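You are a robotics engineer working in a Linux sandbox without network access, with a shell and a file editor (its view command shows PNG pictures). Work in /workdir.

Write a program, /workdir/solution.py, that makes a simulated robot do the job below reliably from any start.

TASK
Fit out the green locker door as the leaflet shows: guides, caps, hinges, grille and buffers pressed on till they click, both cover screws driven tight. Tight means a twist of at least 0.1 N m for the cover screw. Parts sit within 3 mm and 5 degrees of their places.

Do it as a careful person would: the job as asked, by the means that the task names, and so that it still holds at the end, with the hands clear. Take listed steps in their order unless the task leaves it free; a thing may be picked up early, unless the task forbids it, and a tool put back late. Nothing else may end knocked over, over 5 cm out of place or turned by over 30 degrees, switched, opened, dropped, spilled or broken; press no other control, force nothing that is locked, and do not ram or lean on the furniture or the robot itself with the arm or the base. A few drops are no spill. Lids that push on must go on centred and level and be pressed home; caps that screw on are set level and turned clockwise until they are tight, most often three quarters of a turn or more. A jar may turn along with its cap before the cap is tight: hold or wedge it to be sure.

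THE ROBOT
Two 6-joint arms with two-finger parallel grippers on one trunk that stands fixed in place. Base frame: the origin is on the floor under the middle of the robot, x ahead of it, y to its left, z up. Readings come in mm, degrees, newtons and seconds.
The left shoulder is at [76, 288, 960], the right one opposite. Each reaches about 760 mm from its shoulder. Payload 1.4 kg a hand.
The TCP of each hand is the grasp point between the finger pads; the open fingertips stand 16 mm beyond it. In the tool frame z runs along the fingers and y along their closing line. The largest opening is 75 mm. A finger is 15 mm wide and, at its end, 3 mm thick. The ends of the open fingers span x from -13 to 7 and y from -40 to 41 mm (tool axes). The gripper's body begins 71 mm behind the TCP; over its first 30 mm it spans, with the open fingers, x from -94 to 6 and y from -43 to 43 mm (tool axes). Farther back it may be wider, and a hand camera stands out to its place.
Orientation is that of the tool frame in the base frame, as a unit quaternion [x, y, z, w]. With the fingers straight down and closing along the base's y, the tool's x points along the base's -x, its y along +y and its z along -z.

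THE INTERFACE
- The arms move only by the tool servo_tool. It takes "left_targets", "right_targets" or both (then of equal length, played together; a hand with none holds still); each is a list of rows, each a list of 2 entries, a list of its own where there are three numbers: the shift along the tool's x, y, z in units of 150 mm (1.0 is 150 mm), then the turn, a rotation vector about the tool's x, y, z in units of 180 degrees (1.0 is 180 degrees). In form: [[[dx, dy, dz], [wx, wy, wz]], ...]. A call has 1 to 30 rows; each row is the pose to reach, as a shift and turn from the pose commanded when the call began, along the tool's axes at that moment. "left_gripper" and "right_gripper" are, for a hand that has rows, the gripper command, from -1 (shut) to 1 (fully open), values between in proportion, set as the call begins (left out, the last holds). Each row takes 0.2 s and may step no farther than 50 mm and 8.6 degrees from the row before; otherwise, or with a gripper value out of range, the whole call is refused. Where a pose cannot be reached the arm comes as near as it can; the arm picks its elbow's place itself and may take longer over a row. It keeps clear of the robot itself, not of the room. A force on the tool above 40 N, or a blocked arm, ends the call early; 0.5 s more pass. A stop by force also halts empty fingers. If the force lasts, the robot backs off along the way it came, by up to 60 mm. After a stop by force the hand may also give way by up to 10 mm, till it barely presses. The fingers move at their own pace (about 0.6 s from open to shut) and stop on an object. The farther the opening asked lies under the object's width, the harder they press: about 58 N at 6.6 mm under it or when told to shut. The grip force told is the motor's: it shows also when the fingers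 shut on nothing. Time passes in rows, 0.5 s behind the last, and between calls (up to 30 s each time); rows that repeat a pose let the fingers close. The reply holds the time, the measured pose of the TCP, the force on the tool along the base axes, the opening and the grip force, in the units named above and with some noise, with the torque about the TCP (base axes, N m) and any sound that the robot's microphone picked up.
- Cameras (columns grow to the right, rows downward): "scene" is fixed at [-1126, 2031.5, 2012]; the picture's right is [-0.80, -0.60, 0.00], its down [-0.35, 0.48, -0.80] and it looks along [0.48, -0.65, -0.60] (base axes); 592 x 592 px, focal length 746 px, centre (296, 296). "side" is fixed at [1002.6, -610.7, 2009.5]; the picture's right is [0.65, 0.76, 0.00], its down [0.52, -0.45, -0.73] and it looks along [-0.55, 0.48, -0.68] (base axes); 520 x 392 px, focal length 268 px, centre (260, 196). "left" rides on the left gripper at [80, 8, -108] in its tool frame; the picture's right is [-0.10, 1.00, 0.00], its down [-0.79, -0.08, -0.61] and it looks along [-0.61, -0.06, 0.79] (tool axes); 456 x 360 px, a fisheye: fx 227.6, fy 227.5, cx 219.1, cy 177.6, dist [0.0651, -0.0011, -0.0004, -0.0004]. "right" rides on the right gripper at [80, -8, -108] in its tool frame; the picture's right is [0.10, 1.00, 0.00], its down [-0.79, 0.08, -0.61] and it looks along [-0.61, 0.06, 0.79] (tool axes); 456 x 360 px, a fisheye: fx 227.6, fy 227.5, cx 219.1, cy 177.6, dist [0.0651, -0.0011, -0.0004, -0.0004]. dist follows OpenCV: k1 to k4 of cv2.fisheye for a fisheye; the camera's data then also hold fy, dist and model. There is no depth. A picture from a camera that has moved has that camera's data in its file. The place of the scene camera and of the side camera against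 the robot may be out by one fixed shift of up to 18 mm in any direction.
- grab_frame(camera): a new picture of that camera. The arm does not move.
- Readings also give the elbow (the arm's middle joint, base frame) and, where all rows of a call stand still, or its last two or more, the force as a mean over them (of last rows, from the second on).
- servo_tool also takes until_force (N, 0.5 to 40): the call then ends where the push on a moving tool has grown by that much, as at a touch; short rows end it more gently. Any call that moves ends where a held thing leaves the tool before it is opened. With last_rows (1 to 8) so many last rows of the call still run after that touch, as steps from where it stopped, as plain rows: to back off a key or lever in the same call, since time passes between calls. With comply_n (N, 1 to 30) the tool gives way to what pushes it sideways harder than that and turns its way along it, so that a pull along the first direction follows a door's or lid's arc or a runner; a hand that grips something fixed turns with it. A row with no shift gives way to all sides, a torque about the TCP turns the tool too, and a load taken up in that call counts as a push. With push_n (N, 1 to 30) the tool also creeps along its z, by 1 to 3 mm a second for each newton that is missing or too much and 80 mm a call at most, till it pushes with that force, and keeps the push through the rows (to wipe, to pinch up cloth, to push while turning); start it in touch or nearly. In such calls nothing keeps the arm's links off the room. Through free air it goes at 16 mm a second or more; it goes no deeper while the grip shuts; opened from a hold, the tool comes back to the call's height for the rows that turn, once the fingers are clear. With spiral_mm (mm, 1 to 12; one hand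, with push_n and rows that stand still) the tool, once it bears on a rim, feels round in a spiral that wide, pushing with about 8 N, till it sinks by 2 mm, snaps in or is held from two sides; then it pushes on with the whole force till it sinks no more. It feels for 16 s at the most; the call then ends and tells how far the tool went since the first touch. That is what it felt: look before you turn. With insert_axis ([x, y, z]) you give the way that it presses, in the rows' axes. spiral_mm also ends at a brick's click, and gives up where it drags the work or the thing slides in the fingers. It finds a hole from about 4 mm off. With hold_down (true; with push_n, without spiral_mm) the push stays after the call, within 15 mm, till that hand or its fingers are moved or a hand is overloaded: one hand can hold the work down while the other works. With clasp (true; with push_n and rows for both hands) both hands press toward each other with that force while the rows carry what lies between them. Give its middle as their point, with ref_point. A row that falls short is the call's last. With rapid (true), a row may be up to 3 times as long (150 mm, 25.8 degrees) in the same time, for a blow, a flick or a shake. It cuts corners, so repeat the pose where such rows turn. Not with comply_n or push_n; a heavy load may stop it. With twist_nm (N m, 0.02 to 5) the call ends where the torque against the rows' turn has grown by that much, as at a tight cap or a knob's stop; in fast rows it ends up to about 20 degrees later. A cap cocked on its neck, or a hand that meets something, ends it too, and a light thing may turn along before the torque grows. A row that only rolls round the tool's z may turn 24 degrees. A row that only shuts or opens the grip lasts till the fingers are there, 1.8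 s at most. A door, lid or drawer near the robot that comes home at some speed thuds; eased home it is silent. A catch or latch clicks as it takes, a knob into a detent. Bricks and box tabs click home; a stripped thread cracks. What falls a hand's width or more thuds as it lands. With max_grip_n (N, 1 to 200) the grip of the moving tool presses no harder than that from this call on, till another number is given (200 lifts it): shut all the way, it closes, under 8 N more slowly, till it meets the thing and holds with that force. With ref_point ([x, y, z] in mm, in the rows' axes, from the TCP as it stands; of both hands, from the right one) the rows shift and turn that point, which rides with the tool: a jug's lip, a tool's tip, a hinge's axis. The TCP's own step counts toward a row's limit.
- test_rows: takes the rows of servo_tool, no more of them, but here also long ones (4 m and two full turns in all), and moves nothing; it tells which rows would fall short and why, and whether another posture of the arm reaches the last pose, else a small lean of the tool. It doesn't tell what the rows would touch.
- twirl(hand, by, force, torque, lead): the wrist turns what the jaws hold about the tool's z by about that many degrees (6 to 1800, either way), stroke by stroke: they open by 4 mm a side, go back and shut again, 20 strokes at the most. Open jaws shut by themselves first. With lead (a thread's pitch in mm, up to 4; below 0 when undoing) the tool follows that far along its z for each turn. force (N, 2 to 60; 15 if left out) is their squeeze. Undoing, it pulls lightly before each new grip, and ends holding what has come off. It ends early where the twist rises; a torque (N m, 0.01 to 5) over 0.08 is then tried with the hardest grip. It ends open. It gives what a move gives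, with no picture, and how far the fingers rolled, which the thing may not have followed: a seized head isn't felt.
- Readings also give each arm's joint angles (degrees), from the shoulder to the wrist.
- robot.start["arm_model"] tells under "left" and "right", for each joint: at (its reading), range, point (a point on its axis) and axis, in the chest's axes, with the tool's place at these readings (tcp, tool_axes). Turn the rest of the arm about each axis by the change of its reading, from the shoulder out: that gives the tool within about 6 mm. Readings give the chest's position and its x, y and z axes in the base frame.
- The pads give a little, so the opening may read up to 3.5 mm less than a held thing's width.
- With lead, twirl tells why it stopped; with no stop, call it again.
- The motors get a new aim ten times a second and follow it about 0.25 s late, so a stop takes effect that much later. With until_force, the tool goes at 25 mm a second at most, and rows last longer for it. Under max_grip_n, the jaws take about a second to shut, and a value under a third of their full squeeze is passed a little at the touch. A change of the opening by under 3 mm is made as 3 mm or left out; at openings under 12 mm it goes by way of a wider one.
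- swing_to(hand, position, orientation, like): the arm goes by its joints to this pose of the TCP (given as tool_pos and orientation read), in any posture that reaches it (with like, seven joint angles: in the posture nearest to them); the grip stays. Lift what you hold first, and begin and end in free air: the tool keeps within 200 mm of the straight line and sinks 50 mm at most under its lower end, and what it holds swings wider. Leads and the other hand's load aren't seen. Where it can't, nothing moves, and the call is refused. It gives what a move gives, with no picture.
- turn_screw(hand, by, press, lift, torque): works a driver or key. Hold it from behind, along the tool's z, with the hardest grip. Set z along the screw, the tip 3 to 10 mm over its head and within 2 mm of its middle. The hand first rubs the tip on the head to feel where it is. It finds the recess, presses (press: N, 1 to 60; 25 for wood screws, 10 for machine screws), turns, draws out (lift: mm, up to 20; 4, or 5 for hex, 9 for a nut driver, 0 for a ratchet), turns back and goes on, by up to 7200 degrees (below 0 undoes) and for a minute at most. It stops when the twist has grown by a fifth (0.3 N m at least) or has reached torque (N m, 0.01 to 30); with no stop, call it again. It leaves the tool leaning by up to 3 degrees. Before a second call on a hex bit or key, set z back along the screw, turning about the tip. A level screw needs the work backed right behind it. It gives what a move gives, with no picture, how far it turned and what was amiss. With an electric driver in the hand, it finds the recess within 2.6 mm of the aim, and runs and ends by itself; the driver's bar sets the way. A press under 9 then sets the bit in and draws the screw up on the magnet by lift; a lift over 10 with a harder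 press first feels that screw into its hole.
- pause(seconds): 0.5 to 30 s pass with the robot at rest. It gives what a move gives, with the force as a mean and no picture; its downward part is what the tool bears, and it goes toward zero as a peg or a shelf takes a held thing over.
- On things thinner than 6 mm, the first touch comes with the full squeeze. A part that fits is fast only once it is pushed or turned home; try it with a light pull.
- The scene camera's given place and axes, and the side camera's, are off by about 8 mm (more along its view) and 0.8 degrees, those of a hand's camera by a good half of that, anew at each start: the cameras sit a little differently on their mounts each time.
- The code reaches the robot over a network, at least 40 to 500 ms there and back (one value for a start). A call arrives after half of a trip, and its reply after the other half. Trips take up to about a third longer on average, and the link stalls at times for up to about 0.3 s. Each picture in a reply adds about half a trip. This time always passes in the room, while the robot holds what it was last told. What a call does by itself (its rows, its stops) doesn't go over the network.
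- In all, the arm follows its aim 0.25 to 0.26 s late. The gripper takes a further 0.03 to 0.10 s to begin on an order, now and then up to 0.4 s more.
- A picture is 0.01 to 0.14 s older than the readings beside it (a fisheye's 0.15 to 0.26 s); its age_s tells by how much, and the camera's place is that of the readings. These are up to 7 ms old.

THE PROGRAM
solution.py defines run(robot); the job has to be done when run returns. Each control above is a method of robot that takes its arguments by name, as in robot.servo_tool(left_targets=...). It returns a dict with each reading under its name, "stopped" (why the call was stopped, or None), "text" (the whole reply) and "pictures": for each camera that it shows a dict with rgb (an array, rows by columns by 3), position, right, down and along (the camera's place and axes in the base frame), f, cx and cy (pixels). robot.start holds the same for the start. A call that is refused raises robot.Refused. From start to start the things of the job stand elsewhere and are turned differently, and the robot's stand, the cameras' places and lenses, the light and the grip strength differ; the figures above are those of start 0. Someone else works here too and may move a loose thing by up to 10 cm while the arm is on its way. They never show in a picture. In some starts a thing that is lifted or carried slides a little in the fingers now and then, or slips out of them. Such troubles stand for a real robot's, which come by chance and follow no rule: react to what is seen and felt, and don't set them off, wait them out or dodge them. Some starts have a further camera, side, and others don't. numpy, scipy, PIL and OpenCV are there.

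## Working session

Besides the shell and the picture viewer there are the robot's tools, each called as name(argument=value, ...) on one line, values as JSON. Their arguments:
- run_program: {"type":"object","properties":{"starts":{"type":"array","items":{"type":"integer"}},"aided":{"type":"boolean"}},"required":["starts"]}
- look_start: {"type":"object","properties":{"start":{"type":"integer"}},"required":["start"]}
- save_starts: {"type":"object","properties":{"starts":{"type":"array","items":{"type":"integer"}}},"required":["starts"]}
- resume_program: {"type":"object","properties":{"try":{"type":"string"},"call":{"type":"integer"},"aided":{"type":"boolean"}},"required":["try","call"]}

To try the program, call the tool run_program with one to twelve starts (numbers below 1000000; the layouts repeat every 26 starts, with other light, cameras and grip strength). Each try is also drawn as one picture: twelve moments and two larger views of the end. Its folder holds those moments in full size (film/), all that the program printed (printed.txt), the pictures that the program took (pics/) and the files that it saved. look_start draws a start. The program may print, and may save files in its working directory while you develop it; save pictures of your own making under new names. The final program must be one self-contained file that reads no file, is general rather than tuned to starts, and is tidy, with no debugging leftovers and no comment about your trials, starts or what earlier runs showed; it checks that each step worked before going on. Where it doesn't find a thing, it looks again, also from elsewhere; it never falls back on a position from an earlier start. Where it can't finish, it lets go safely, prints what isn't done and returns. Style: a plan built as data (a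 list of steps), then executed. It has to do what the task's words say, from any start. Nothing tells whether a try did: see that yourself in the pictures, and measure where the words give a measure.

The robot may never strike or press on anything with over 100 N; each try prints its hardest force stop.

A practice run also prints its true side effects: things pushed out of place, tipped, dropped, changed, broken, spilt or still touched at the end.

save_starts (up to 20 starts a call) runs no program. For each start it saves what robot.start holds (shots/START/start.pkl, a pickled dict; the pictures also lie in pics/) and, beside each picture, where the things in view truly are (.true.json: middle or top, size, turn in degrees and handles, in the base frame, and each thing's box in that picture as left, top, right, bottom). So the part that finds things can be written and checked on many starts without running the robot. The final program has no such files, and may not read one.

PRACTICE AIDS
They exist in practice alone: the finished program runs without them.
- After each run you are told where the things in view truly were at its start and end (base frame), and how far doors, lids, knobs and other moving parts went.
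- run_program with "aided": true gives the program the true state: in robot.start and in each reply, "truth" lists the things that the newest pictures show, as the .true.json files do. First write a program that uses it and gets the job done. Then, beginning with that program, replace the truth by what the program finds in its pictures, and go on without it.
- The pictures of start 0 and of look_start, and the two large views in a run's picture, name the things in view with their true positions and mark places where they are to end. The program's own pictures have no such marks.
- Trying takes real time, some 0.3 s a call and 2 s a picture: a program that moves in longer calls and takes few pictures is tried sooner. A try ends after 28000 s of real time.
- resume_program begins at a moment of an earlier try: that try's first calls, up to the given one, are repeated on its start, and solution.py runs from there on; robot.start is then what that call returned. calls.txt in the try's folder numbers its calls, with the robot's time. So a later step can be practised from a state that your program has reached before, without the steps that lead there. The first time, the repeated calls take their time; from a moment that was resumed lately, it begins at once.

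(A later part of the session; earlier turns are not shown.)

```bash
cd /workdir; cat src/74_handling.py src/76_fitting.py
```

```text
# ---------------------------------------------------------------- handling parts

HOVER = 28.0
SLIDE = np.diag([5, 0.8, 5, 3, 15, 3.0]) ** 2


def upward(tool):
    """The way up that keeps the pads in their planes."""
    return unit(Z - tool[:3, 1] * tool[2, 1])


def within(step, shift, turn):
    return np.linalg.norm(step[:3]) < shift and np.linalg.norm(step[3:]) < turn


def squeezed(kind, pose, width):
    """The pose of a part in the tool's frame once the pads, this far apart, have squared it."""
    lines = [(angle_between(line, Y), line, carry(pose @ turn, centre))
             for centre, axis, across, *_ in kind.pinches if abs(across - width) < 2
             for turn in kind.symmetry for line in np.outer(BOTH, (pose @ turn)[:3, :3] @ axis)]
    angle, line, centre = min(lines, key=first, default=(90, None, None))
    return nudged(pose, np.r_[0, -centre[1], 0, rotvec(turn_onto(line, Y))], centre) if angle < 50 else pose


class Handler(Bench):
    """Takes parts up, carries them and lays them down."""

    attempt = None

    def vantage(self, arm, room, part, tool):
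        """A pose over the tool's from which the camera has a clear view of a part, and not too flat a one."""
        heights = HOVER + np.array([0, 15, 35, 60])
        poses = np.array([shifted(tool, height * upward(tool)) for height in heights])
        points = carry(part.pose, part.kind.skin[::4])[:, None]
        rays = (poses @ arm.mount)[:, None, None, :3, 3] - points
        clear = (room.exact.clearance(points + rays * np.linspace(0.02, 1, 50)[:, None]) > -1).mean(1)
        steep = np.minimum(unit(rays)[..., 2].mean((1, 2)) / 0.4, 1)
        return poses[np.argmax(clear * steep - heights / 300 - (arm.reach(poses)[1] < 0.5))]

    def recheck(self, arm, part):
        """Look at a part from where the hand is, and make sure that it lies as it was thought to."""
        evidence = [self.evidence(self.look(arm), part)]
        seen = refined(part.kind, part.pose, evidence, (2, 2, 1, 1), part.level, 0.3)
        twins = [] if part.seen_close else [refined(part.kind, pose, evidence, (2, 1, 1), False, 0.3) for pose in part.kind.twins(seen.pose)]
        part.sure = (seen.sharpness > 0.5 and within(part.kind.apart(seen.pose, part.pose), 4, 8)
                     and all(twin.score < 1.05 * seen.score for twin in twins))
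        log("  recheck", part.sure, seen.info, part.kind.apart(seen.pose, part.pose), *[twin.info for twin in twins])  #DBG
        show(self, evidence[0].view, seen, "re")  #DBG
        if not part.sure:
            raise Mishap(f"the {part.kind.name} does not lie as it did")
        part.pose = seen.pose

    def take(self, arm, part, tool, width, hold=None):
        """Come down on a part, shut the fingers on it and lift it. Without a planned hold, any width will do."""
        room, grip, up = Room(self.bodies(part)), inverse(part.pose) @ tool, upward(tool)
        opening, self.attempt = width + 6 if hold is None else room.opening(tool, width), tool
        self.travel(arm, self.vantage(arm, room, part, tool), opening)
        self.recheck(arm, part)
        tool = part.pose @ grip
        arm.glide(shifted(tool, 7 * up), 40)
        if arm.ease_to(tool, up=up) > 3:
            raise Mishap(f"the hand touched something above the {part.kind.name}")
        if arm.force[2] > TOUCH or room.for_tips(tool, width, reliefs=[room.exact])[0] < 1.5:
            arm.push(1.5, 4)
        part.sure = False
        arm.wait(4, opening=0)
        if arm.gap < 2.5:
            self.withdraw(arm, opening)
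            raise Mishap(f"the fingers missed the {part.kind.name}")
        miss, axes = inverse(tool) @ arm.pose, arm.pose[:3, :3]
        doubt = np.diag([0, 0, 0, 1.5, 3, 1.5]) ** 2
        doubt[:3, :3] = axes.T @ np.diag([1.3, 1.3, 0.6]) ** 2 @ axes * np.outer((1, 0.4, 1), (1, 0.4, 1))
        arm.load = Load(part, inverse(grip @ frame(miss[:3, 3] * (1, 0, 1), rotvec(miss) * Y)), doubt, arm.gap + 0.8, hold)
        if hold is None or abs(arm.load.width - width) > 2:
            arm.load.pose, arm.load.doubt, arm.load.hold = squeezed(part.kind, arm.load.pose, arm.load.width), 6 * doubt, None
        part.sure, part.fitted, self.attempt = True, False, None
        arm.glide(shifted(arm.pose, HOVER * Z), 40, still=0)

    def shove(self, arm, part, tool, stroke, wipes):
        """Come down beside a part and push it along, or wipe over it where there is no room beside it."""
        self.attempt, before = tool, part.centre
        self.travel(arm, self.vantage(arm, Room(self.bodies(part)), part, tool), 0)
        self.recheck(arm, part)
        tool, part.sure = shifted(tool, (part.centre - before) * (1, 1, 0)), False
        arm.glide(shifted(tool, 7 * Z), 40)
        arm.ease_to(tool)
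        if wipes:
            arm.push(2, 5)
        arm.glide(shifted(arm.pose, stroke), 4 if wipes else 20, **arm.downward(2) if wipes else {})
        part.pose = shifted(part.pose, stroke - 5 * unit(stroke))
        arm.glide(shifted(arm.pose, HOVER * Z - 4 * unit(stroke)), 30)

    def withdraw(self, arm, opening):
        arm.wait(3, opening=opening)
        arm.load = None
        arm.glide(shifted(arm.pose, HOVER * upward(arm.pose)), 40, still=3)

    def release(self, arm):
        arm.load.part.pose = arm.pose @ arm.load.pose
        self.withdraw(arm, Room(self.bodies()).opening(arm.pose, arm.load.width))

    def find_load(self, view):
        """Find how the part sits in the fingers; it may have slid. False if the picture does not show that."""
        load, evidence = view.arm.load, self.evidence(view)
        kind, guess = load.part.kind, view.pose @ load.pose
        spread = lever(carry(guess, kind.model.middle) - carry(view.pose, 7 * Z), view.pose[:3, :3])
        steady, slid = (judged(kind, fit_body(kind.model, guess, [view], lambda _: evidence.bodies, spread @ doubt @ spread.T, scales), [evidence])
                        for doubt, scales in ((load.doubt, (2, 2, 1, 1)), (SLIDE, (8, 4, 4, 2, 2, 1, 1))))
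        best = slid if slid.score > 1.15 * steady.score + 3 or (slid.score > steady.score and slid.sharpness > steady.sharpness + 0.4) else steady
        log("  inhand", best is slid, steady.info, offset(steady.pose, guess), slid.info, offset(slid.pose, guess))  #DBG
        show(self, view, best, "in")  #DBG
        if best.sharpness > 0.3:
            load.pose = inverse(view.pose) @ best.pose
        return best.sharpness > 0.3

    def can_reach(self, arm, room, pose):
        """Whether the hand can bring its load to this pose, as it holds it now."""
        tool, width = pose @ inverse(arm.load.pose), arm.load.width
        return arm.reach(tool)[1] > -0.5 and room.for_tips(tool, width, reliefs=[room.close])[0] > -2 and room.for_rest(tool, width) > -1

    def hover(self, arm, room, pose, height):
        """Hold the load this high over a pose and look at both. The route is dropped if the load sits badly for it."""
        self.travel(arm, shifted(pose, height * Z) @ inverse(arm.load.pose))
        self.check_grip(arm)
        view = self.look(arm)
        if not (self.find_load(view) and self.can_reach(arm, room, pose)) and arm.load.hold is not None:
            arm.load.hold = None
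            raise Mishap(f"the {arm.load.part.kind.name} sits badly in the fingers")
        return view

    def check_grip(self, arm):
        if arm.gap < 1.5:
            part, part.pose, part.sure = arm.load.part, arm.pose @ arm.load.pose, False
            arm.load = None
            raise Mishap(f"the {part.kind.name} slipped out")

    def lay_down(self, arm, room, pose):
        """Leave the load on the ground at about this pose."""
        part = arm.load.part
        self.hover(arm, room, pose, 12 - min(0, room.exact.clearance(carry(pose, part.kind.skin))))
        tool = pose @ inverse(arm.load.pose)
        sink = min(room.exact.clearance(carry(pose, part.kind.skin)), room.for_tips(tool, arm.load.width, reliefs=[room.exact])[0])
        arm.glide(shifted(tool, (2.5 - sink) * Z), 30)
        arm.push(2, 7)
        self.release(arm)
        part.pose, part.level = rested(part.kind, part.pose), True

    def back_off(self):
        """After a mishap, note what has been lost and rise from whatever was touched."""
        for arm in self.arms:
            with contextlib.suppress(Mishap):
                if not arm.parked:
                    if arm.load:
                        arm.wait(3)
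                        self.check_grip(arm)
                    arm.glide(self.overhead(arm, Room(self.bodies()), arm.pose, arm.gap), 40)


# ---------------------------------------------------------------- fitting parts

MOVES = 30
# Where fingertips may press on a part, and how far apart.
PRESS_POINTS = {"grille": ((0, 0, 16.2), 26), "hinge": ((-2, 0, 2.5), 0), "stiffener": ((0, 0, 15.7), 14)}
COVER_TOP = FLOOR + 33.6
TWIST = 0.17
# The tries at a seat: how the aim is shifted along the camera's line of sight, and whether the hand then feels around.
PECKS = [(0, False), (0, False), (1, True), (-1, False), (0, True)]


def height(arm, seat):
    """How far the load's centre is above where it would be in the seat."""
    log("  height", offset(arm.pose @ arm.load.pose, seat))  #DBG
    return carry(arm.pose @ arm.load.pose - seat, arm.load.part.kind.centre)[2]


class Fitter(Handler):
    """Carries out the steps of the job."""

    def routes(self, step, part, shunned=(), highest=FLOOR):
        return Routes(part.kind, step.goals(), self.arms, Room(self.bodies(part), shunned), highest)

    def gather(self, _):
        """Bring far parts nearer, while the empty door lets the hands reach out low over it."""
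        for part in [part for part in self.parts if part.kind.pinches and remoteness(self.arms, part.centre) > 10]:
            step = next(step for step in PLAN if step.name == part.kind.name)
            with contextlib.suppress(Trouble):
                self.work(step, part, self.routes(step, part, highest=0), aside=True)

    def fit(self, step):
        """Bring the loose part for which that is easiest to the step's place, and see that it sits there."""
        loose = [part for part in self.parts if part.kind.name == step.name and not part.fitted] or [self.search(step.name)]
        offers = [(part, self.routes(step, part)) for part in loose]
        self.work(step, *min(offers, key=lambda offer: offer[1].best_pick(offer[0].pose)[0]))

    def work(self, step, part, routes, aside=False):
        """Take the next move that the part's state calls for, till it is fitted, or only set aside on the board."""
        shunned, presses = [], 0
        for _ in range(MOVES):
            holder, self.attempt = next((arm for arm in self.arms if arm.load), None), None
            try:
                if holder and aside:
                    return self.lay_down(holder, routes.room, routes.any_place(holder))
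                if holder:
                    self.deliver(holder, step, routes)
                elif not part.sure:
                    part = self.search(step.name, part)
                elif step.name in PRESS_POINTS and within(part.kind.apart(part.pose, step.seat), 14, 20) and presses < 3:
                    presses += 1
                    self.press(part, step, presses > 1)
                else:
                    presses = 0
                    self.fetch(part, routes)
            except Mishap as mishap:
                log("  MISHAP", mishap)  #DBG
                self.back_off()
                if self.attempt is not None:
                    shunned.append(self.attempt)
                    routes = self.routes(step, part, shunned, routes.highest)
            if part.fitted:
                return None
        raise Trouble(f"the {step.name} does not go home")

    def fetch(self, part, routes):
        """Take a part in the hold that its best route starts with, or else in any way that gets it out, or else shove it."""
        cost, hold, tool = routes.best_pick(part.pose)
        log(" fetch %.1f" % cost, part.centre, describe(routes, hold, tool))  #DBG
        if np.isfinite(cost) and routes.room.wariness(tool) < 1.5:
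            arm, grip = divmod(hold, len(routes.grips.poses))
            part.pose = tool @ inverse(routes.grips.poses[grip])
            return self.take(self.arms[arm], part, tool, routes.grips.widths[grip], hold)
        grips = rough_grips(part, self.arms, routes.room)
        log(" rough", [round(each[0], 1) for each in grips[:3]])  #DBG
        pushes = [] if grips and grips[0][0] < 2.2 else shoves(part, self.arms, routes.room)
        if pushes:
            log(" shove %.1f" % pushes[0][0], pushes[0][1].hand, pushes[0][2][:3, 2], *pushes[0][3:])  #DBG
            return self.shove(pushes[0][1], part, *pushes[0][2:])
        if not grips:
            raise Trouble(f"no hand can take the {part.kind.name}")
        _, arm, tool, gap = grips[0]
        return self.take(arm, part, tool, gap - 6)

    def deliver(self, arm, step, routes):
        """Bring the load to its place, or lay it down where it can be taken in a better way."""
        pose, goal = (None, None) if arm.load.hold is None else routes.best_place(arm.load.hold)
        log(" deliver", goal, None if pose is None else pose[:3, 3])  #DBG
        if goal is None:
            self.lay_down(arm, routes.room, routes.any_place(arm) if pose is None else pose)
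        else:
            self.insert(arm, step, routes.room, pose, goal > 0)

    def insert(self, arm, step, room, seat, leans):
        """Lower the load into its seat, aiming anew while it stands on the rim, and let go. A leaning one is not pressed."""
        part, load, aim = arm.load.part, arm.load, seat
        rim = part.kind.filling[:, 2].min() - room.tight.clearance(carry(seat, part.kind.filling))
        arm.clicked = False
        for tries, (peck, feeling) in enumerate(PECKS):
            view = self.hover(arm, room, aim, rim + (7 if tries else 10))
            if step.on:
                aim = self.seat_on(step.on, view, seat)
            ray, self.attempt = unit(view.camera[:3, 3] - aim[:3, 3]), aim @ inverse(load.pose)
            shift = (rim - 0.7) * Z + peck * unit(ray * (1, 1, 0)) * 0.6 / max(ray[2], 0.35)
            arm.ease_to(shifted(self.attempt, shift), np.clip(part.kind.model.radius, 25, 120))
            arm.push(min(step.push, 5), 10)
            self.press_home(arm, step, aim, rim, feeling, leans)
            arm.push(1, 4)
            if arm.clicked or height(arm, aim) < (max(3, rim - 4) if step.name in PRESS_POINTS else 3):
                self.release(arm)
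                return self.inspect(arm, part, step)
            self.feel_rim(arm, aim, rim)
        load.hold, part.seen_close = None, False
        raise Mishap(f"the {step.name} did not find its seat")

    def press_home(self, arm, step, seat, rim, feeling, leans):
        """Push on a load that is not yet home, and feel around for the seat if that is wanted."""
        def short():
            return not arm.clicked and (step.clicks or height(arm, seat) > 1.5)

        def entered():
            return height(arm, seat) < rim - 3 or (step.clicks and rim < 6)

        if short() and feeling and not entered():
            arm.push(8, 10, spiral_mm=8)
        if short() and entered() and not leans:
            arm.push(max(step.push, 9))
            if short() and feeling:
                arm.push(max(step.push, 8), 10, spiral_mm=4)
            if short() and step.clicks and step.name not in PRESS_POINTS and height(arm, seat) < 2:
                arm.push(30)

    def feel_rim(self, arm, seat, rim):
        """A load that stands on the rim tells how low it hangs, which a picture along the camera's ray does not."""
        view = self.look(arm)
        pose, rise = arm.pose @ arm.load.pose, rim - height(arm, seat)
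        if abs(rise) < 2.5:
            ray = unit(view.camera[:3, 3] - carry(pose, arm.load.part.kind.centre))
            arm.load.pose = inverse(arm.pose) @ shifted(pose, 0.8 * rise * ray)

    def seat_on(self, name, view, seat):
        """A seat on a part that can turn in its own, moved to where this view shows that part."""
        host, load = next(part for part in self.parts if part.kind.name == name), view.arm.load
        others = FURNITURE + self.bodies(host) + [(load.part.kind.model, view.pose @ load.pose)]
        pose = fit_body(host.kind.model, host.pose, [view], lambda _: others, np.array([0.3, 0.3, 0.05, 0.05, 0.05, 5]), (2, 2, 1, 1))
        log("  host", offset(pose, host.seat))  #DBG
        return shifted(seat, (carry(pose @ inverse(host.seat), seat[:3, 3]) - seat[:3, 3]) * (1, 1, 0))

    def inspect(self, arm, part, step):
        """Look at a part that has been let go at its place, and note whether it sits there."""
        kind, views = part.kind, [self.look(arm)]
        seat = min((step.seat @ turn for turn in kind.symmetry), key=lambda pose: np.linalg.norm(offset(pose, part.pose)[3:]))
        for _ in range(3):
            evidence = [self.evidence(view, part) for view in views]
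            home = refined(kind, seat, evidence, (2, 1, 1), False, 0.12)
            free = ranked(refined(kind, pose, evidence, (4, 2, 2, 1, 1), False, 0.6) for pose in (shifted(seat, 4 * Z), part.pose))[0]
            miss = kind.apart(home.pose, seat)
            sits = home.sharpness > 0.3 and within(miss, 2, 3.5) and (free.score < 1.15 * home.score + 3 or within(kind.apart(free.pose, seat), 2, 3.5))
            sits = sits or (arm.clicked and home.sharpness > 0.5)
            log("  inspect", sits, arm.clicked, home.info, miss, free.info, kind.apart(free.pose, seat))  #DBG
            show(self, views[-1], home if sits else free, "ok" if sits else "bad")  #DBG
            if sits or len(views) > 2:
                break
            views += self.look_at(carry(seat, kind.centre), views)
        part.pose, part.seat, part.level = nudged(seat, miss * (1, 1, 0, 0, 0, 1)) if sits else free.pose, seat, False
        part.sure, part.fitted = sits or free.sharpness > 0.5, sits and (arm.clicked or not step.clicks)

    def fingertips_on(self, part):
        """The arm and the pose in which its fingertips best press on a part."""
        point, opening = PRESS_POINTS[part.kind.name]
        room, spot = Room(self.bodies()), carry(part.pose, point)
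        leans = np.array(list(itertools.product(range(-90, 91, 10), range(0, 54, 4), (0, -12, 12, -24, 24) if opening == 0 else (0,))))
        turns = [rot(heading * Z) @ rot(roll * X) @ leaning(0, pitch) for heading, pitch, roll in leans]
        tools = np.array([frame(spot - turn @ (6.3 * (turn[2, 0] < -0.01), 0, 16.7), turn) for turn in turns])
        clear = (room.for_tips(tools, opening, reliefs=[room.close])[0] > -3) & (room.for_rest(tools, opening) > 5)
        costs = np.array([reach_cost(arm, tools) for arm in self.arms]) + np.abs(leans) @ (1 / 300, 1 / 100, 1 / 80)
        hand, best = np.unravel_index(np.where(clear, costs, np.inf).argmin(), costs.shape)
        if not clear[best] or np.isinf(costs[hand, best]):
            raise Mishap(f"no fingertip reaches the {part.kind.name}")
        return self.arms[hand], tools[best]

    def press(self, part, step, feeling):
        """Slide a part that lies on its seat into line with the fingertips, and press it home."""
        arm, tool = self.fingertips_on(part)
        grip = inverse(part.pose) @ tool
        self.travel(arm, shifted(tool, HOVER * Z), PRESS_POINTS[step.name][1])
        part.pose = refined(part.kind, part.pose, [self.evidence(self.look(arm), part)], (2, 1, 1), False, 0.15).pose
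        arm.glide(shifted(part.pose @ grip, 9 * Z), 40)
        arm.ease_to(shifted(part.pose @ grip, 3 * Z))
        arm.clicked, miss = False, part.kind.apart(step.seat, part.pose)
        log("  press", miss)  #DBG
        arm.push(4)
        if not within(miss * (1, 1, 0, 0, 0, 1), 0.8, 1.2):
            arm.glide(nudged(arm.pose, miss * (1.2, 1.2, 0, 0, 0, 1), part.centre), 5, **arm.downward(5))
        if feeling and not arm.clicked:
            arm.push(8, 10, spiral_mm=3)
        for force in (step.push, 30) if step.clicks else (step.push,):
            if not arm.clicked:
                arm.push(force)
        arm.push(1, 5)
        arm.glide(shifted(arm.pose, HOVER * Z), 40, still=3)
        self.inspect(arm, part, step)

    def stroke(self, place):
        """The arm and its poses for the longest clockwise stroke with the fingertips on a screw's head."""
        headings, offers = np.arange(150, -151, -7.5), []
        for arm, lean in itertools.product(self.arms, range(0, 36, 5)):
            pad = leaning(0, lean) @ np.array([(0.4 + min(lean, 15) / 5, 0, 15), (6.3, 0, 16.7)]).T
            tool = frame((-pad[0, 0], 0, COVER_TOP + 1.4 - pad[2, 1]), leaning(0, lean))
            tools = np.array([frame(np.multiply(place, (1, 1, 0)), heading * Z) @ tool for heading in headings])
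            runs = [list(run) for fine, run in itertools.groupby(range(len(tools)), (arm.reach(tools)[1] > 4).__getitem__) if fine]
            for run in runs:
                spare = max(0, len(run) - 25) // 2
                offers.append((min(len(run), 25) - lean * 0.4, arm, tools[run[spare:len(run) - spare]]))
        if not offers:
            raise Trouble("no hand reaches a cover screw")
        return max(offers, key=first)[1:]

    def drive(self, step):
        """Turn a screw in between the fingertips, stroke by stroke, till two strokes in a row meet the twist."""
        screw = min(self.parts, key=lambda part: np.linalg.norm(part.pose[:3, 3] - step.seat[:3, 3]))
        arm, tools = self.stroke(step.place)
        self.travel(arm, shifted(tools[0], 16 * Z), 22)
        self.look(arm)
        turned, stops = 0, 0
        while stops < 2:
            if turned > 4000:
                raise Trouble("a cover screw does not get tight")
            arm.ease_to(tools[0])
            arm.wait(3, opening=0)
            if not 6 < arm.gap < 13:
                self.withdraw(arm, 22)
                raise Trouble("a cover screw is out of its hole")
            free = arm.follow([arm.joints_for(tool) for tool in tools[1:]], twist_nm=TWIST)
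            done = int(np.argmin([np.linalg.norm(offset(tool, arm.pose)[3:]) for tool in tools]))
            turned, stops = turned + max(7.5 * done, 30), 0 if free else 1 + stops * (done < 5)
            log("  stroke", turned, stops, offset(arm.pose, tools[done]))  #DBG
            arm.wait(3, opening=22)
            if stops < 2:
                arm.follow([arm.joints_for(shifted(tool, 2.5 * Z)) for tool in tools[done::-1]], still=3)
                if turned % 900 < 7.5 * len(tools):
                    self.look(arm)
        self.withdraw(arm, 22)
        evidence = [self.evidence(self.look(arm), screw)]
        down = shifted(step.seat, -6 * Z)
        heads = [judged(screw.kind, shifted(down, height * Z), evidence) for height in (0, 2, 4, 6)]
        log("  heads", *[head.info for head in heads])  #DBG
        show(self, evidence[0].view, heads[0], "screw")  #DBG
        screw.pose = down

    def finish(self):
        """Lay down what is still held, and take the hands away."""
        for arm in self.arms:
            with contextlib.suppress(Trouble):
                if arm.load:
                    part, arm.load.hold = arm.load.part, None
                    routes = Routes(part.kind, [(part.pose, 0)], self.arms, Room(self.bodies()))
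                    self.lay_down(arm, routes.room, routes.any_place(arm))
        for arm in self.arms:
            with contextlib.suppress(Trouble):
                self.park(arm)
```

```bash
cd /workdir; cat src/66_routes.py
```

```text
# ---------------------------------------------------------------- grips and routes

ROLL = 5
RELEASE = 3.5
EASY_REACH = 645
TIP_POINTS = GRIPPERS["left"][1].solids[0].edge_points(5) * (1, 1.15, 1) + 2 * Z
HEEL = Solid([(x, y, z) for x, z in ((-48, -29.5), (-58, -39), (-94, -49), (-94, -68), (-48, -68)) for y in (0, 21)])
SHANK_POINTS = np.concatenate([solid.edge_points(12) for solid in (*GRIPPERS["left"][1].solids[1:3], HEEL)])
BODY_POINTS = np.concatenate([box((-94, 6), span(45), (-101, -68.5)).edge_points(16),
                              box((74, 96), span(19), (-126, -104)).edge_points(10)])


def finger_points(points, *gaps):
    """Points of one finger, on both fingers at these openings."""
    return np.concatenate([(points + Y * np.asarray(gap)[..., None, None] / 2) * (1, side, 1) for gap in gaps for side in BOTH], -2)


class Grips:
    """The ways to hold a kind of part, as poses of the tool in its frame. The pinch lies at one of several places on the pads."""

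    def __init__(self, kind):
        rolls = np.array([frame(turn=Y * angle) for angle in range(0, 360, ROLL)])
        ways = [(pinch, side, pad) for pinch in kind.pinches for side in BOTH for pad in pinch.pads]
        poses, costs = [], []
        for pinch, side, (x, z, cost) in ways:
            poses.append(frame(pinch.centre, turn_onto(Y, side * pinch.axis)) @ rolls @ frame((-x, 0, -z)))
            fingers = carry(poses[-1], finger_points(np.r_[TIP_POINTS, SHANK_POINTS], pinch.width + 1.5))
            room = np.minimum(kind.model.distance(fingers).min(1), kind.model.distance(carry(poses[-1], BODY_POINTS)).min(1) - 3)
            costs.append(np.where(room > 0, pinch.cost + cost, np.inf))
        self.poses, self.costs = np.concatenate(poses), np.concatenate(costs)
        self.axes = np.repeat([pinch.axis for pinch, _, _ in ways], len(rolls), 0)
        self.widths = np.repeat([pinch.width for pinch, _, _ in ways], len(rolls))
        self.ways = ways  #DBG


grips_of = functools.cache(Grips)


class Room:
    """The space that some bodies on the furniture leave for a hand, and the hand's poses that have led to mishaps."""

    def __init__(self, bodies, shunned=()):
        self.exact, self.shunned = copy.deepcopy(GROUND), list(shunned)
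        for body in bodies:
            self.exact.add(*body)
        self.close, self.tight, self.loose = (self.exact.grown(margin) for margin in (1, 2, 5))

    def for_tips(self, tools, *gaps, reliefs=None):
        """How far the fingertips could sink from these poses, with a narrow and with a wide berth."""
        tips = carry(tools, finger_points(TIP_POINTS, *gaps).astype(np.float32))
        return [relief.clearance(tips) for relief in reliefs or (self.tight, self.loose)]

    def for_rest(self, tools, gap):
        """How far the rest of the hand could sink."""
        return np.minimum(*(self.loose.clearance(carry(tools, points.astype(np.float32)))
                            for points in (finger_points(SHANK_POINTS, gap), BODY_POINTS)))

    def cost(self, tools, width):
        opened = min(width + 2 * RELEASE, WIDEST)
        (tips, berth), rest = self.for_tips(tools, width, opened), self.for_rest(tools, opened)
        cost = 0.6 * ramp(tips, 3, -0.5) ** 2 + 0.3 * (berth < -1) + 0.6 * ramp(rest, 12, 2) ** 2
        return np.where((tips > -0.5) & (rest > 2), cost + self.wariness(tools), np.inf)

    def wariness(self, tools):
        return sum(np.exp(-(((tools - pose) / (0.3, 0.3, 0.3, 15)) ** 2).sum((-2, -1))) for pose in self.shunned)

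    def opening(self, tool, width):
        """The widest of some openings around this width for which the fingertips have room."""
        openings = [min(width + 2 * slack, WIDEST) for slack in (8, 6, RELEASE)]
        room = [min(self.for_tips(tool, width, (width + each) / 2, each)[0], self.for_rest(tool, each), 1) for each in openings]
        return next(each for each, clear in zip(openings, room) if clear >= room[-1] - 0.3)

    def free_spots(self, width, highest, count=18):
        """Places on the board, or as high up as the door's floor, with this much bare ground around them, the roomiest first."""
        grid = level_grid(BOARD.low, BOARD.high, 4, 0)
        heights = self.tight.at(grid)
        bare = (cv2.morphologyEx(heights, cv2.MORPH_GRADIENT, np.ones((3, 3))) < 0.5) & (heights > -1) & (heights < highest + 0.2)
        room = cv2.distanceTransform(np.pad(bare, 1).astype(np.uint8), cv2.DIST_L2, 5)[1:-1, 1:-1] * 4 + 4
        spots = []
        while len(spots) < count and room.max() > width:
            spots.append(grid[np.unravel_index(room.argmax(), room.shape)])
            room[np.linalg.norm(grid - spots[-1], axis=-1) < 65] = 0
        return spots


def ramp(values, start, end):
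    return np.clip((values - start) / (end - start), 0, 1)


def reach_cost(arm, tools):
    """How awkward it is for the arm to come down on these poses."""
    above = tools.copy()
    above[:, 2, 3] += 30
    margin = np.minimum(arm.reach(tools)[1], arm.reach(above)[1] + 0.5)
    wrist = carry(inverse(arm.base), tools[:, :3] @ [-44, 0, -166, 1])
    cost = 0.6 * ramp(margin, 12, 1.5) ** 2 + 0.6 * ramp(wrist[:, 0], 240, 190)
    return np.where((margin > 1.5) & (wrist[:, 0] > 190), cost, np.inf)


@dataclass
class Holds:
    """Ways to have a part in a hand at some places: which place, which arm and grip, the tool's pose and the cost."""
    places: np.ndarray
    holds: np.ndarray
    tools: np.ndarray
    costs: np.ndarray

    @staticmethod
    def joined(many):
        return Holds(*map(np.concatenate, zip(*(vars(each).values() for each in many))))

    def only(self, chosen):
        return Holds(*(values[chosen] for values in vars(self).values()))


def cheapest(keys, costs, size):
    best = np.full(size, np.inf)
    np.minimum.at(best, keys, costs)
    return best


def holds_at(kind, poses, arms, room, slant):
    """The holds of a part at these poses, with the closing line no steeper than the slant."""
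    grips, poses = grips_of(kind), np.reshape(poses, (-1, 1, 4, 4))
    if kind.symmetry is ROUND:
        spins = np.arctan2(poses[:, 0, 2, 1], poses[:, 0, 2, 0]) + np.pi / 2
        poses = poses @ np.reshape([frame(turn=Z * np.degrees(spin)) for spin in spins], poses.shape)
    poses = (poses @ np.array(kind.symmetry)).reshape(-1, 4, 4).astype(np.float32)
    upward, slopes = (poses[:, 2, :3] @ grips.poses[:, :3, k].T.astype(np.float32) for k in (2, 1))
    needed = (np.arange(len(poses)) % len(kind.symmetry) == 0)[:, None] | (grips.axes[:, 2] == 0)
    rows, picks = np.nonzero((upward < -0.55) & (np.abs(slopes) < np.sin(np.radians(slant))) & np.isfinite(grips.costs) & needed)
    tools = poses[rows] @ grips.poses[picks].astype(np.float32)
    corners = carry(tools, np.array([(6.3, 0, 16.7), (-5.5, 0, 16.7), (96, 0, -104), (-94, 0, -49)], np.float32))
    likely = np.flatnonzero(GROUND.clearance(corners) > -4)
    costs = np.full((len(arms), len(tools)), np.inf)
    costs[:, likely] = [reach_cost(arm, tools[likely]) for arm in arms]
    for width in np.unique(grips.widths):
        mine = np.flatnonzero(np.isfinite(costs).any(0) & (grips.widths[picks] == width))
        for some in np.array_split(mine, 1 + len(mine) // 500):
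            costs[:, some] += room.cost(tools[some], width)
    costs += grips.costs[picks] + 0.25 * (upward[rows, picks] + 1) + 1.5 * np.abs(slopes[rows, picks])
    hands, chosen = np.nonzero(np.isfinite(costs))
    return Holds(rows[chosen] // len(kind.symmetry), hands * len(grips.poses) + picks[chosen], tools[chosen], costs[hands, chosen])


class Routes:
    """The cheapest ways to bring a part from any hold to one of its goals, with put-downs on the way where they help."""

    LEG = 1.2

    def __init__(self, kind, goals, arms, room, highest=FLOOR):
        self.kind, self.arms, self.room, self.highest, self.grips = kind, arms, room, highest, grips_of(kind)
        self.size = len(arms) * len(self.grips.poses)
        self.goals, self.stops, self.spots, self.rests = [pose for pose, _ in goals], None, [], None
        self.ends = holds_at(kind, self.goals, arms, room, 45)
        self.ends.costs += np.array([cost for _, cost in goals])[self.ends.places]
        self.to_go = cheapest(self.ends.holds, self.ends.costs, self.size)

    def allow_stops(self):
        kind, poses, steadiness = self.kind, [], []
        width = min(kind.model.radius, np.median(kind.model.high - kind.model.low) / 2 + 12)
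        self.spots = self.room.free_spots(width, self.highest) or self.room.free_spots(width / 2, self.highest)
        for spot in self.spots:
            for rest, steady in kind.rests:
                for pose in kind.headings(rest, 15) if steady > 10 else ():
                    pose = shifted(pose, spot + Z * self.room.exact.at(spot))
                    points = carry(pose, kind.filling[::7])
                    if np.ptp(self.room.loose.at(points)) < 0.5 and np.ptp(self.room.exact.at(points)) < 0.5:
                        poses.append(pose)
                        steadiness.append(steady)
        picks = holds_at(kind, poses, self.arms, self.room, 12)
        steady, rolls, drops = np.array(steadiness)[picks.places], 360 // ROLL, []
        for tilt in range(-3, 4):
            drop = picks.only(steady * 0.5 > abs(tilt) * ROLL * (1 + (steady < 15)))
            drop.holds += (drop.holds + tilt) % rolls - drop.holds % rolls
            drop.costs += self.LEG + (3 + 20 * abs(tilt)) / np.array(steadiness)[drop.places] * 0.5
            drops.append(drop.only(np.isfinite(self.grips.costs[drop.holds % len(self.grips.poses)])))
        self.stops, direct = Holds.joined(drops), self.to_go
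        for _ in range(5):
            onward = cheapest(picks.places, picks.costs + self.to_go[picks.holds], len(poses))
            self.to_go = np.minimum(direct, cheapest(self.stops.holds, self.stops.costs + onward[self.stops.places], self.size))
        self.stops.costs += onward[self.stops.places]
        self.rests = np.reshape(poses, (-1, 4, 4)), onward

    def best_pick(self, pose):
        """The cost of the best route from this pose, its first hold and the tool's pose for that."""
        picks = holds_at(self.kind, [pose], self.arms, self.room, 35)
        if not len(picks.costs):
            return np.inf, None, None
        if self.stops is None and (picks.costs + self.to_go[picks.holds]).min() > self.LEG + 0.8:
            self.allow_stops()
        costs = picks.costs + self.to_go[picks.holds]
        return costs.min(), picks.holds[costs.argmin()], squared(picks.tools[costs.argmin()])

    def best_place(self, hold):
        """Where a part in this hold goes next: its pose, and the number of the goal, or None for a put-down."""
        offers = [(each.costs[k], each, k) for each in (self.ends, self.stops) if each is not None
                  for k in np.flatnonzero(each.holds == hold)]
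        cost, each, k = min(offers, key=first, default=(np.inf, None, None))
        if np.isinf(cost):
            return None, None
        return squared(each.tools[k]) @ inverse(self.grips.poses[hold % len(self.grips.poses)]), each.places[k] if each is self.ends else None

    def onward_costs(self, poses):
        """The cost of going on after a part is let go in these poses, all over one spot."""
        rests, onward = self.rests
        near = np.linalg.norm(carry(rests, self.kind.centre[None])[:, 0, :2] - carry(poses[0], self.kind.centre)[:2], axis=1) < 5
        turns = (rests[near, None] @ np.array(self.kind.symmetry))[..., :3, :3]
        angles = np.degrees(np.arccos(np.clip((np.einsum("pij,rsij->prs", poses[:, :3, :3], turns).max(2) - 1) / 2, -1, 1)))
        return np.min(onward[near] + angles / 15, axis=1, initial=6)

    def any_place(self, arm):
        """A pose on free ground in which the hand can leave its load, however it holds it, and from which a route goes on."""
        if self.stops is None:
            self.allow_stops()
        load, kind, room, offers = arm.load, self.kind, self.room, []
        floors = np.array([(rest @ turn)[2, :3] for rest, steadiness in kind.rests for turn in kind.symmetry if steadiness > -1])
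        for lean, spot in itertools.product(range(-35, 51, 5), self.spots):
            poses = np.array([frame(turn=leaning(heading, lean)) @ load.pose for heading in range(-150, 151, 15)])
            poses[:, :3, 3] += spot - carry(poses, kind.centre[None])[:, 0]
            points = carry(poses, kind.skin[::3])
            poses[:, 2, 3] -= room.exact.clearance(points)
            tools = poses @ inverse(load.pose)
            drops = np.maximum(0, 0.5 - room.for_tips(tools, load.width, load.width + 2 * RELEASE)[0])
            tools[:, 2, 3] += drops
            tilt = np.degrees(np.arccos(np.clip(floors @ poses[0, 2, :3], -1, 1).max()))
            costs = (reach_cost(arm, tools) + room.cost(tools, load.width) + np.ptp(room.loose.at(points), axis=1)
                     + drops / 3 + tilt / 25 + abs(lean - 5) / 100 + 0.7 * self.onward_costs(poses))
            offers.append((costs.min(), tools[costs.argmin()] @ load.pose))
        cost, pose = min(offers, key=first, default=(np.inf, None))
        log(" any place %.1f" % cost)  #DBG
        if np.isinf(cost):
            raise Trouble(f"there is no room to lay the {kind.name} down")
        return pose


def on_pads(points, inset):
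    """Which points, in the tool's frame, lie between the pads by at least the inset."""
    x, z = points[..., 0], points[..., 2]
    return (x < 6.3 - inset) & (z < 16 - inset) & (z > -12) & (x - z > -21.5 + 1.4 * inset)


def rough_grips(part, arms, room):
    """Grips that need not fit a part's faces, for getting it out of a tight place: cost, arm, tool's pose and opening."""
    kind = part.kind
    points = carry(part.pose, kind.filling[np.random.default_rng(0).permutation(len(kind.filling))[:900]]).astype(np.float32)
    found = []
    for heading in range(0, 360, 12):
        ahead, leans = rot(heading * Z)[:, 0], np.array(list(itertools.product(range(-40, 53, 6), range(-28, 29, 7))))
        turns = np.array([frame(turn=rot(heading * Z) @ rot(roll * X) @ leaning(0, pitch)) for pitch, roll in leans], np.float32)
        for along in np.linspace(-1, 1, 7) * min(0.7 * kind.model.radius, 14):
            tools, middle = turns.copy(), part.centre + along * ahead
            near = points[np.abs((points - middle) @ ahead) < 9]
            if len(near) < 20:
                continue
            tools[:, :3, 3] = middle - tools[:, :3, :3] @ (0, 0, 12)
            across = (near - tools[:, None, :3, 3]) @ tools[:, :3, 1:2]
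            tools[:, :3, 3] += tools[:, :3, 1] * (across.max(1) + across.min(1)) / 2
            gaps = np.ptp(across, axis=1)[:, 0] + 6
            sinks = np.minimum(room.for_tips(tools, gaps - 8, gaps, reliefs=[room.close])[0] - 0.8, room.for_rest(tools, gaps) - 2)
            tools[:, 2, 3] -= np.minimum(sinks, 3)
            reaches = np.array([reach_cost(arm, tools) for arm in arms])
            for k in np.flatnonzero(np.isfinite(reaches).any(0) & (gaps < WIDEST)):
                local = carry(inverse(tools[k]), points)
                held, around = local[on_pads(local, 1)], local[on_pads(local, -2.5)]
                if len(held) < 15:
                    continue
                sides = [held[side * held[:, 1] > (side * held[:, 1]).max() - 0.7] for side in BOTH]
                line = sides[0].mean(0) - sides[1].mean(0)
                wedge = max((side * around[:, 1]).max() - (side * held[:, 1]).max() for side in BOTH)
                spare = gaps[k] / 2 - np.abs(around[:, 1]).max()
                cost = (angle_between(line, Y) / 25) ** 2 + (wedge / 1.3) ** 2 + 8 / np.sqrt(len(held)) + abs(leans[k, 1]) / 50 + abs(along) / 30
                if spare > 1.5 and line[1] > 3:
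                    found.append((cost + reaches[:, k].min() + room.wariness(tools[k]), arms[reaches[:, k].argmin()], squared(tools[k]), gaps[k]))
    found = sorted(found, key=first)[:150]
    return sorted(((cost + 0.5 * sum(tips < 0 for tips in room.for_tips(tool, gap, gap + 3)), arm, tool, gap)
                   for cost, arm, tool, gap in found), key=first)


def remoteness(arms, spot):
    """How far a spot lies beyond the easy reach of both arms."""
    return min(np.linalg.norm(arm.outward(spot)) for arm in arms) - EASY_REACH


def easing_shifts(part, arms, room):
    """Free ways along the ground to where a part would be nearer or less hemmed in, each with what it gains."""
    points, berths = carry(part.pose, part.kind.skin), [room.exact.grown(margin) for margin in (3, 6, 9, 12)]

    def hardship(shift):
        hemmed = sum(np.mean(berth.at(points + shift) > points[:, 2].min() + 3) for berth in berths)
        return max(remoteness(arms, part.centre + shift), 0) / 20 + hemmed + np.linalg.norm(shift) / 250

    for heading in range(0, 360, 20):
        way = rot(heading * Z)[:, 0]
        free = [way * length for length in (10, 25, 60, 120) if GROUND.at(part.centre + way * (length + 14)) >= TABLE
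                and room.exact.clearance(points + np.linspace(way * 4, way * length, 12)[:, None]).min() > -2]
        if free:
            shift = min(free, key=hardship)
            yield hardship(0 * Z) - hardship(shift), shift


def shoves(part, arms, room):
    """Ways to shove a part with the shut fingertips: cost, arm, tool's first pose, its stroke, and whether it wipes over the top."""
    points, found = carry(part.pose, part.kind.skin) - part.centre, []
    crowded = copy.deepcopy(room.close)
    crowded.add(*part.body)
    for (gain, shift), arm in itertools.product(list(easing_shifts(part, arms, room)), arms):
        way, outward = unit(shift), unit(arm.outward(part.centre))
        angles = np.mgrid[-45:46:15, 0:61:4, -90:91:15].reshape(3, -1).T
        turns = turn_onto(X, outward) @ Rotation.from_euler("ZYZ", angles * (1, -1, 1), degrees=True).as_matrix() @ DOWN
        for gap, beyond in itertools.product((5, 9, 13), (0, 4)):
            back = gap - (points @ way).min()
            tools = np.tile(np.eye(4), (len(turns), 1, 1))
            tools[:, :3, :3] = turns
            tools[:, :3, 3] = part.centre - back * way + beyond * outward + (points[:, 2].min() + 4) * Z - turns @ (0.4, 0, 15.5)
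            near = np.flatnonzero(arm.reach(tools)[1] > 1)[::1 + 4 * (remoteness([arm], part.centre) < 0)]
            if gain <= 0 or not len(near):
                continue
            tools, stroke = tools[near], shift + (gap - 3) * way
            later = [frame(stroke * share) @ tools for share in (0, 0.3, 0.6, 1)]
            rise = np.maximum(2 - np.min([room.for_rest(each, 0) for each in later], 0), 1 - room.for_tips(later[-1], 0, reliefs=[room.close])[0])
            start = np.maximum(rise, 1 - room.for_tips(tools, 0, reliefs=[crowded])[0])
            tools[:, 2, 3] += start
            costs = (np.maximum(reach_cost(arm, tools), reach_cost(arm, frame(stroke) @ tools)) + room.wariness(tools) - gain
                     + 3 * (np.maximum(rise, 0) / np.ptp(points[:, 2])) ** 2 + (start > rise + 2) + gap / 40 - beyond / 15
                     + np.abs(angles[near]) @ (1 / 300, 1 / 200, 1 / 400))
            best = costs.argmin()
            found.append((costs[best], arm, tools[best], stroke, start[best] > rise[best] + 2))
    return sorted((each for each in found if np.isfinite(each[0])), key=first)
```

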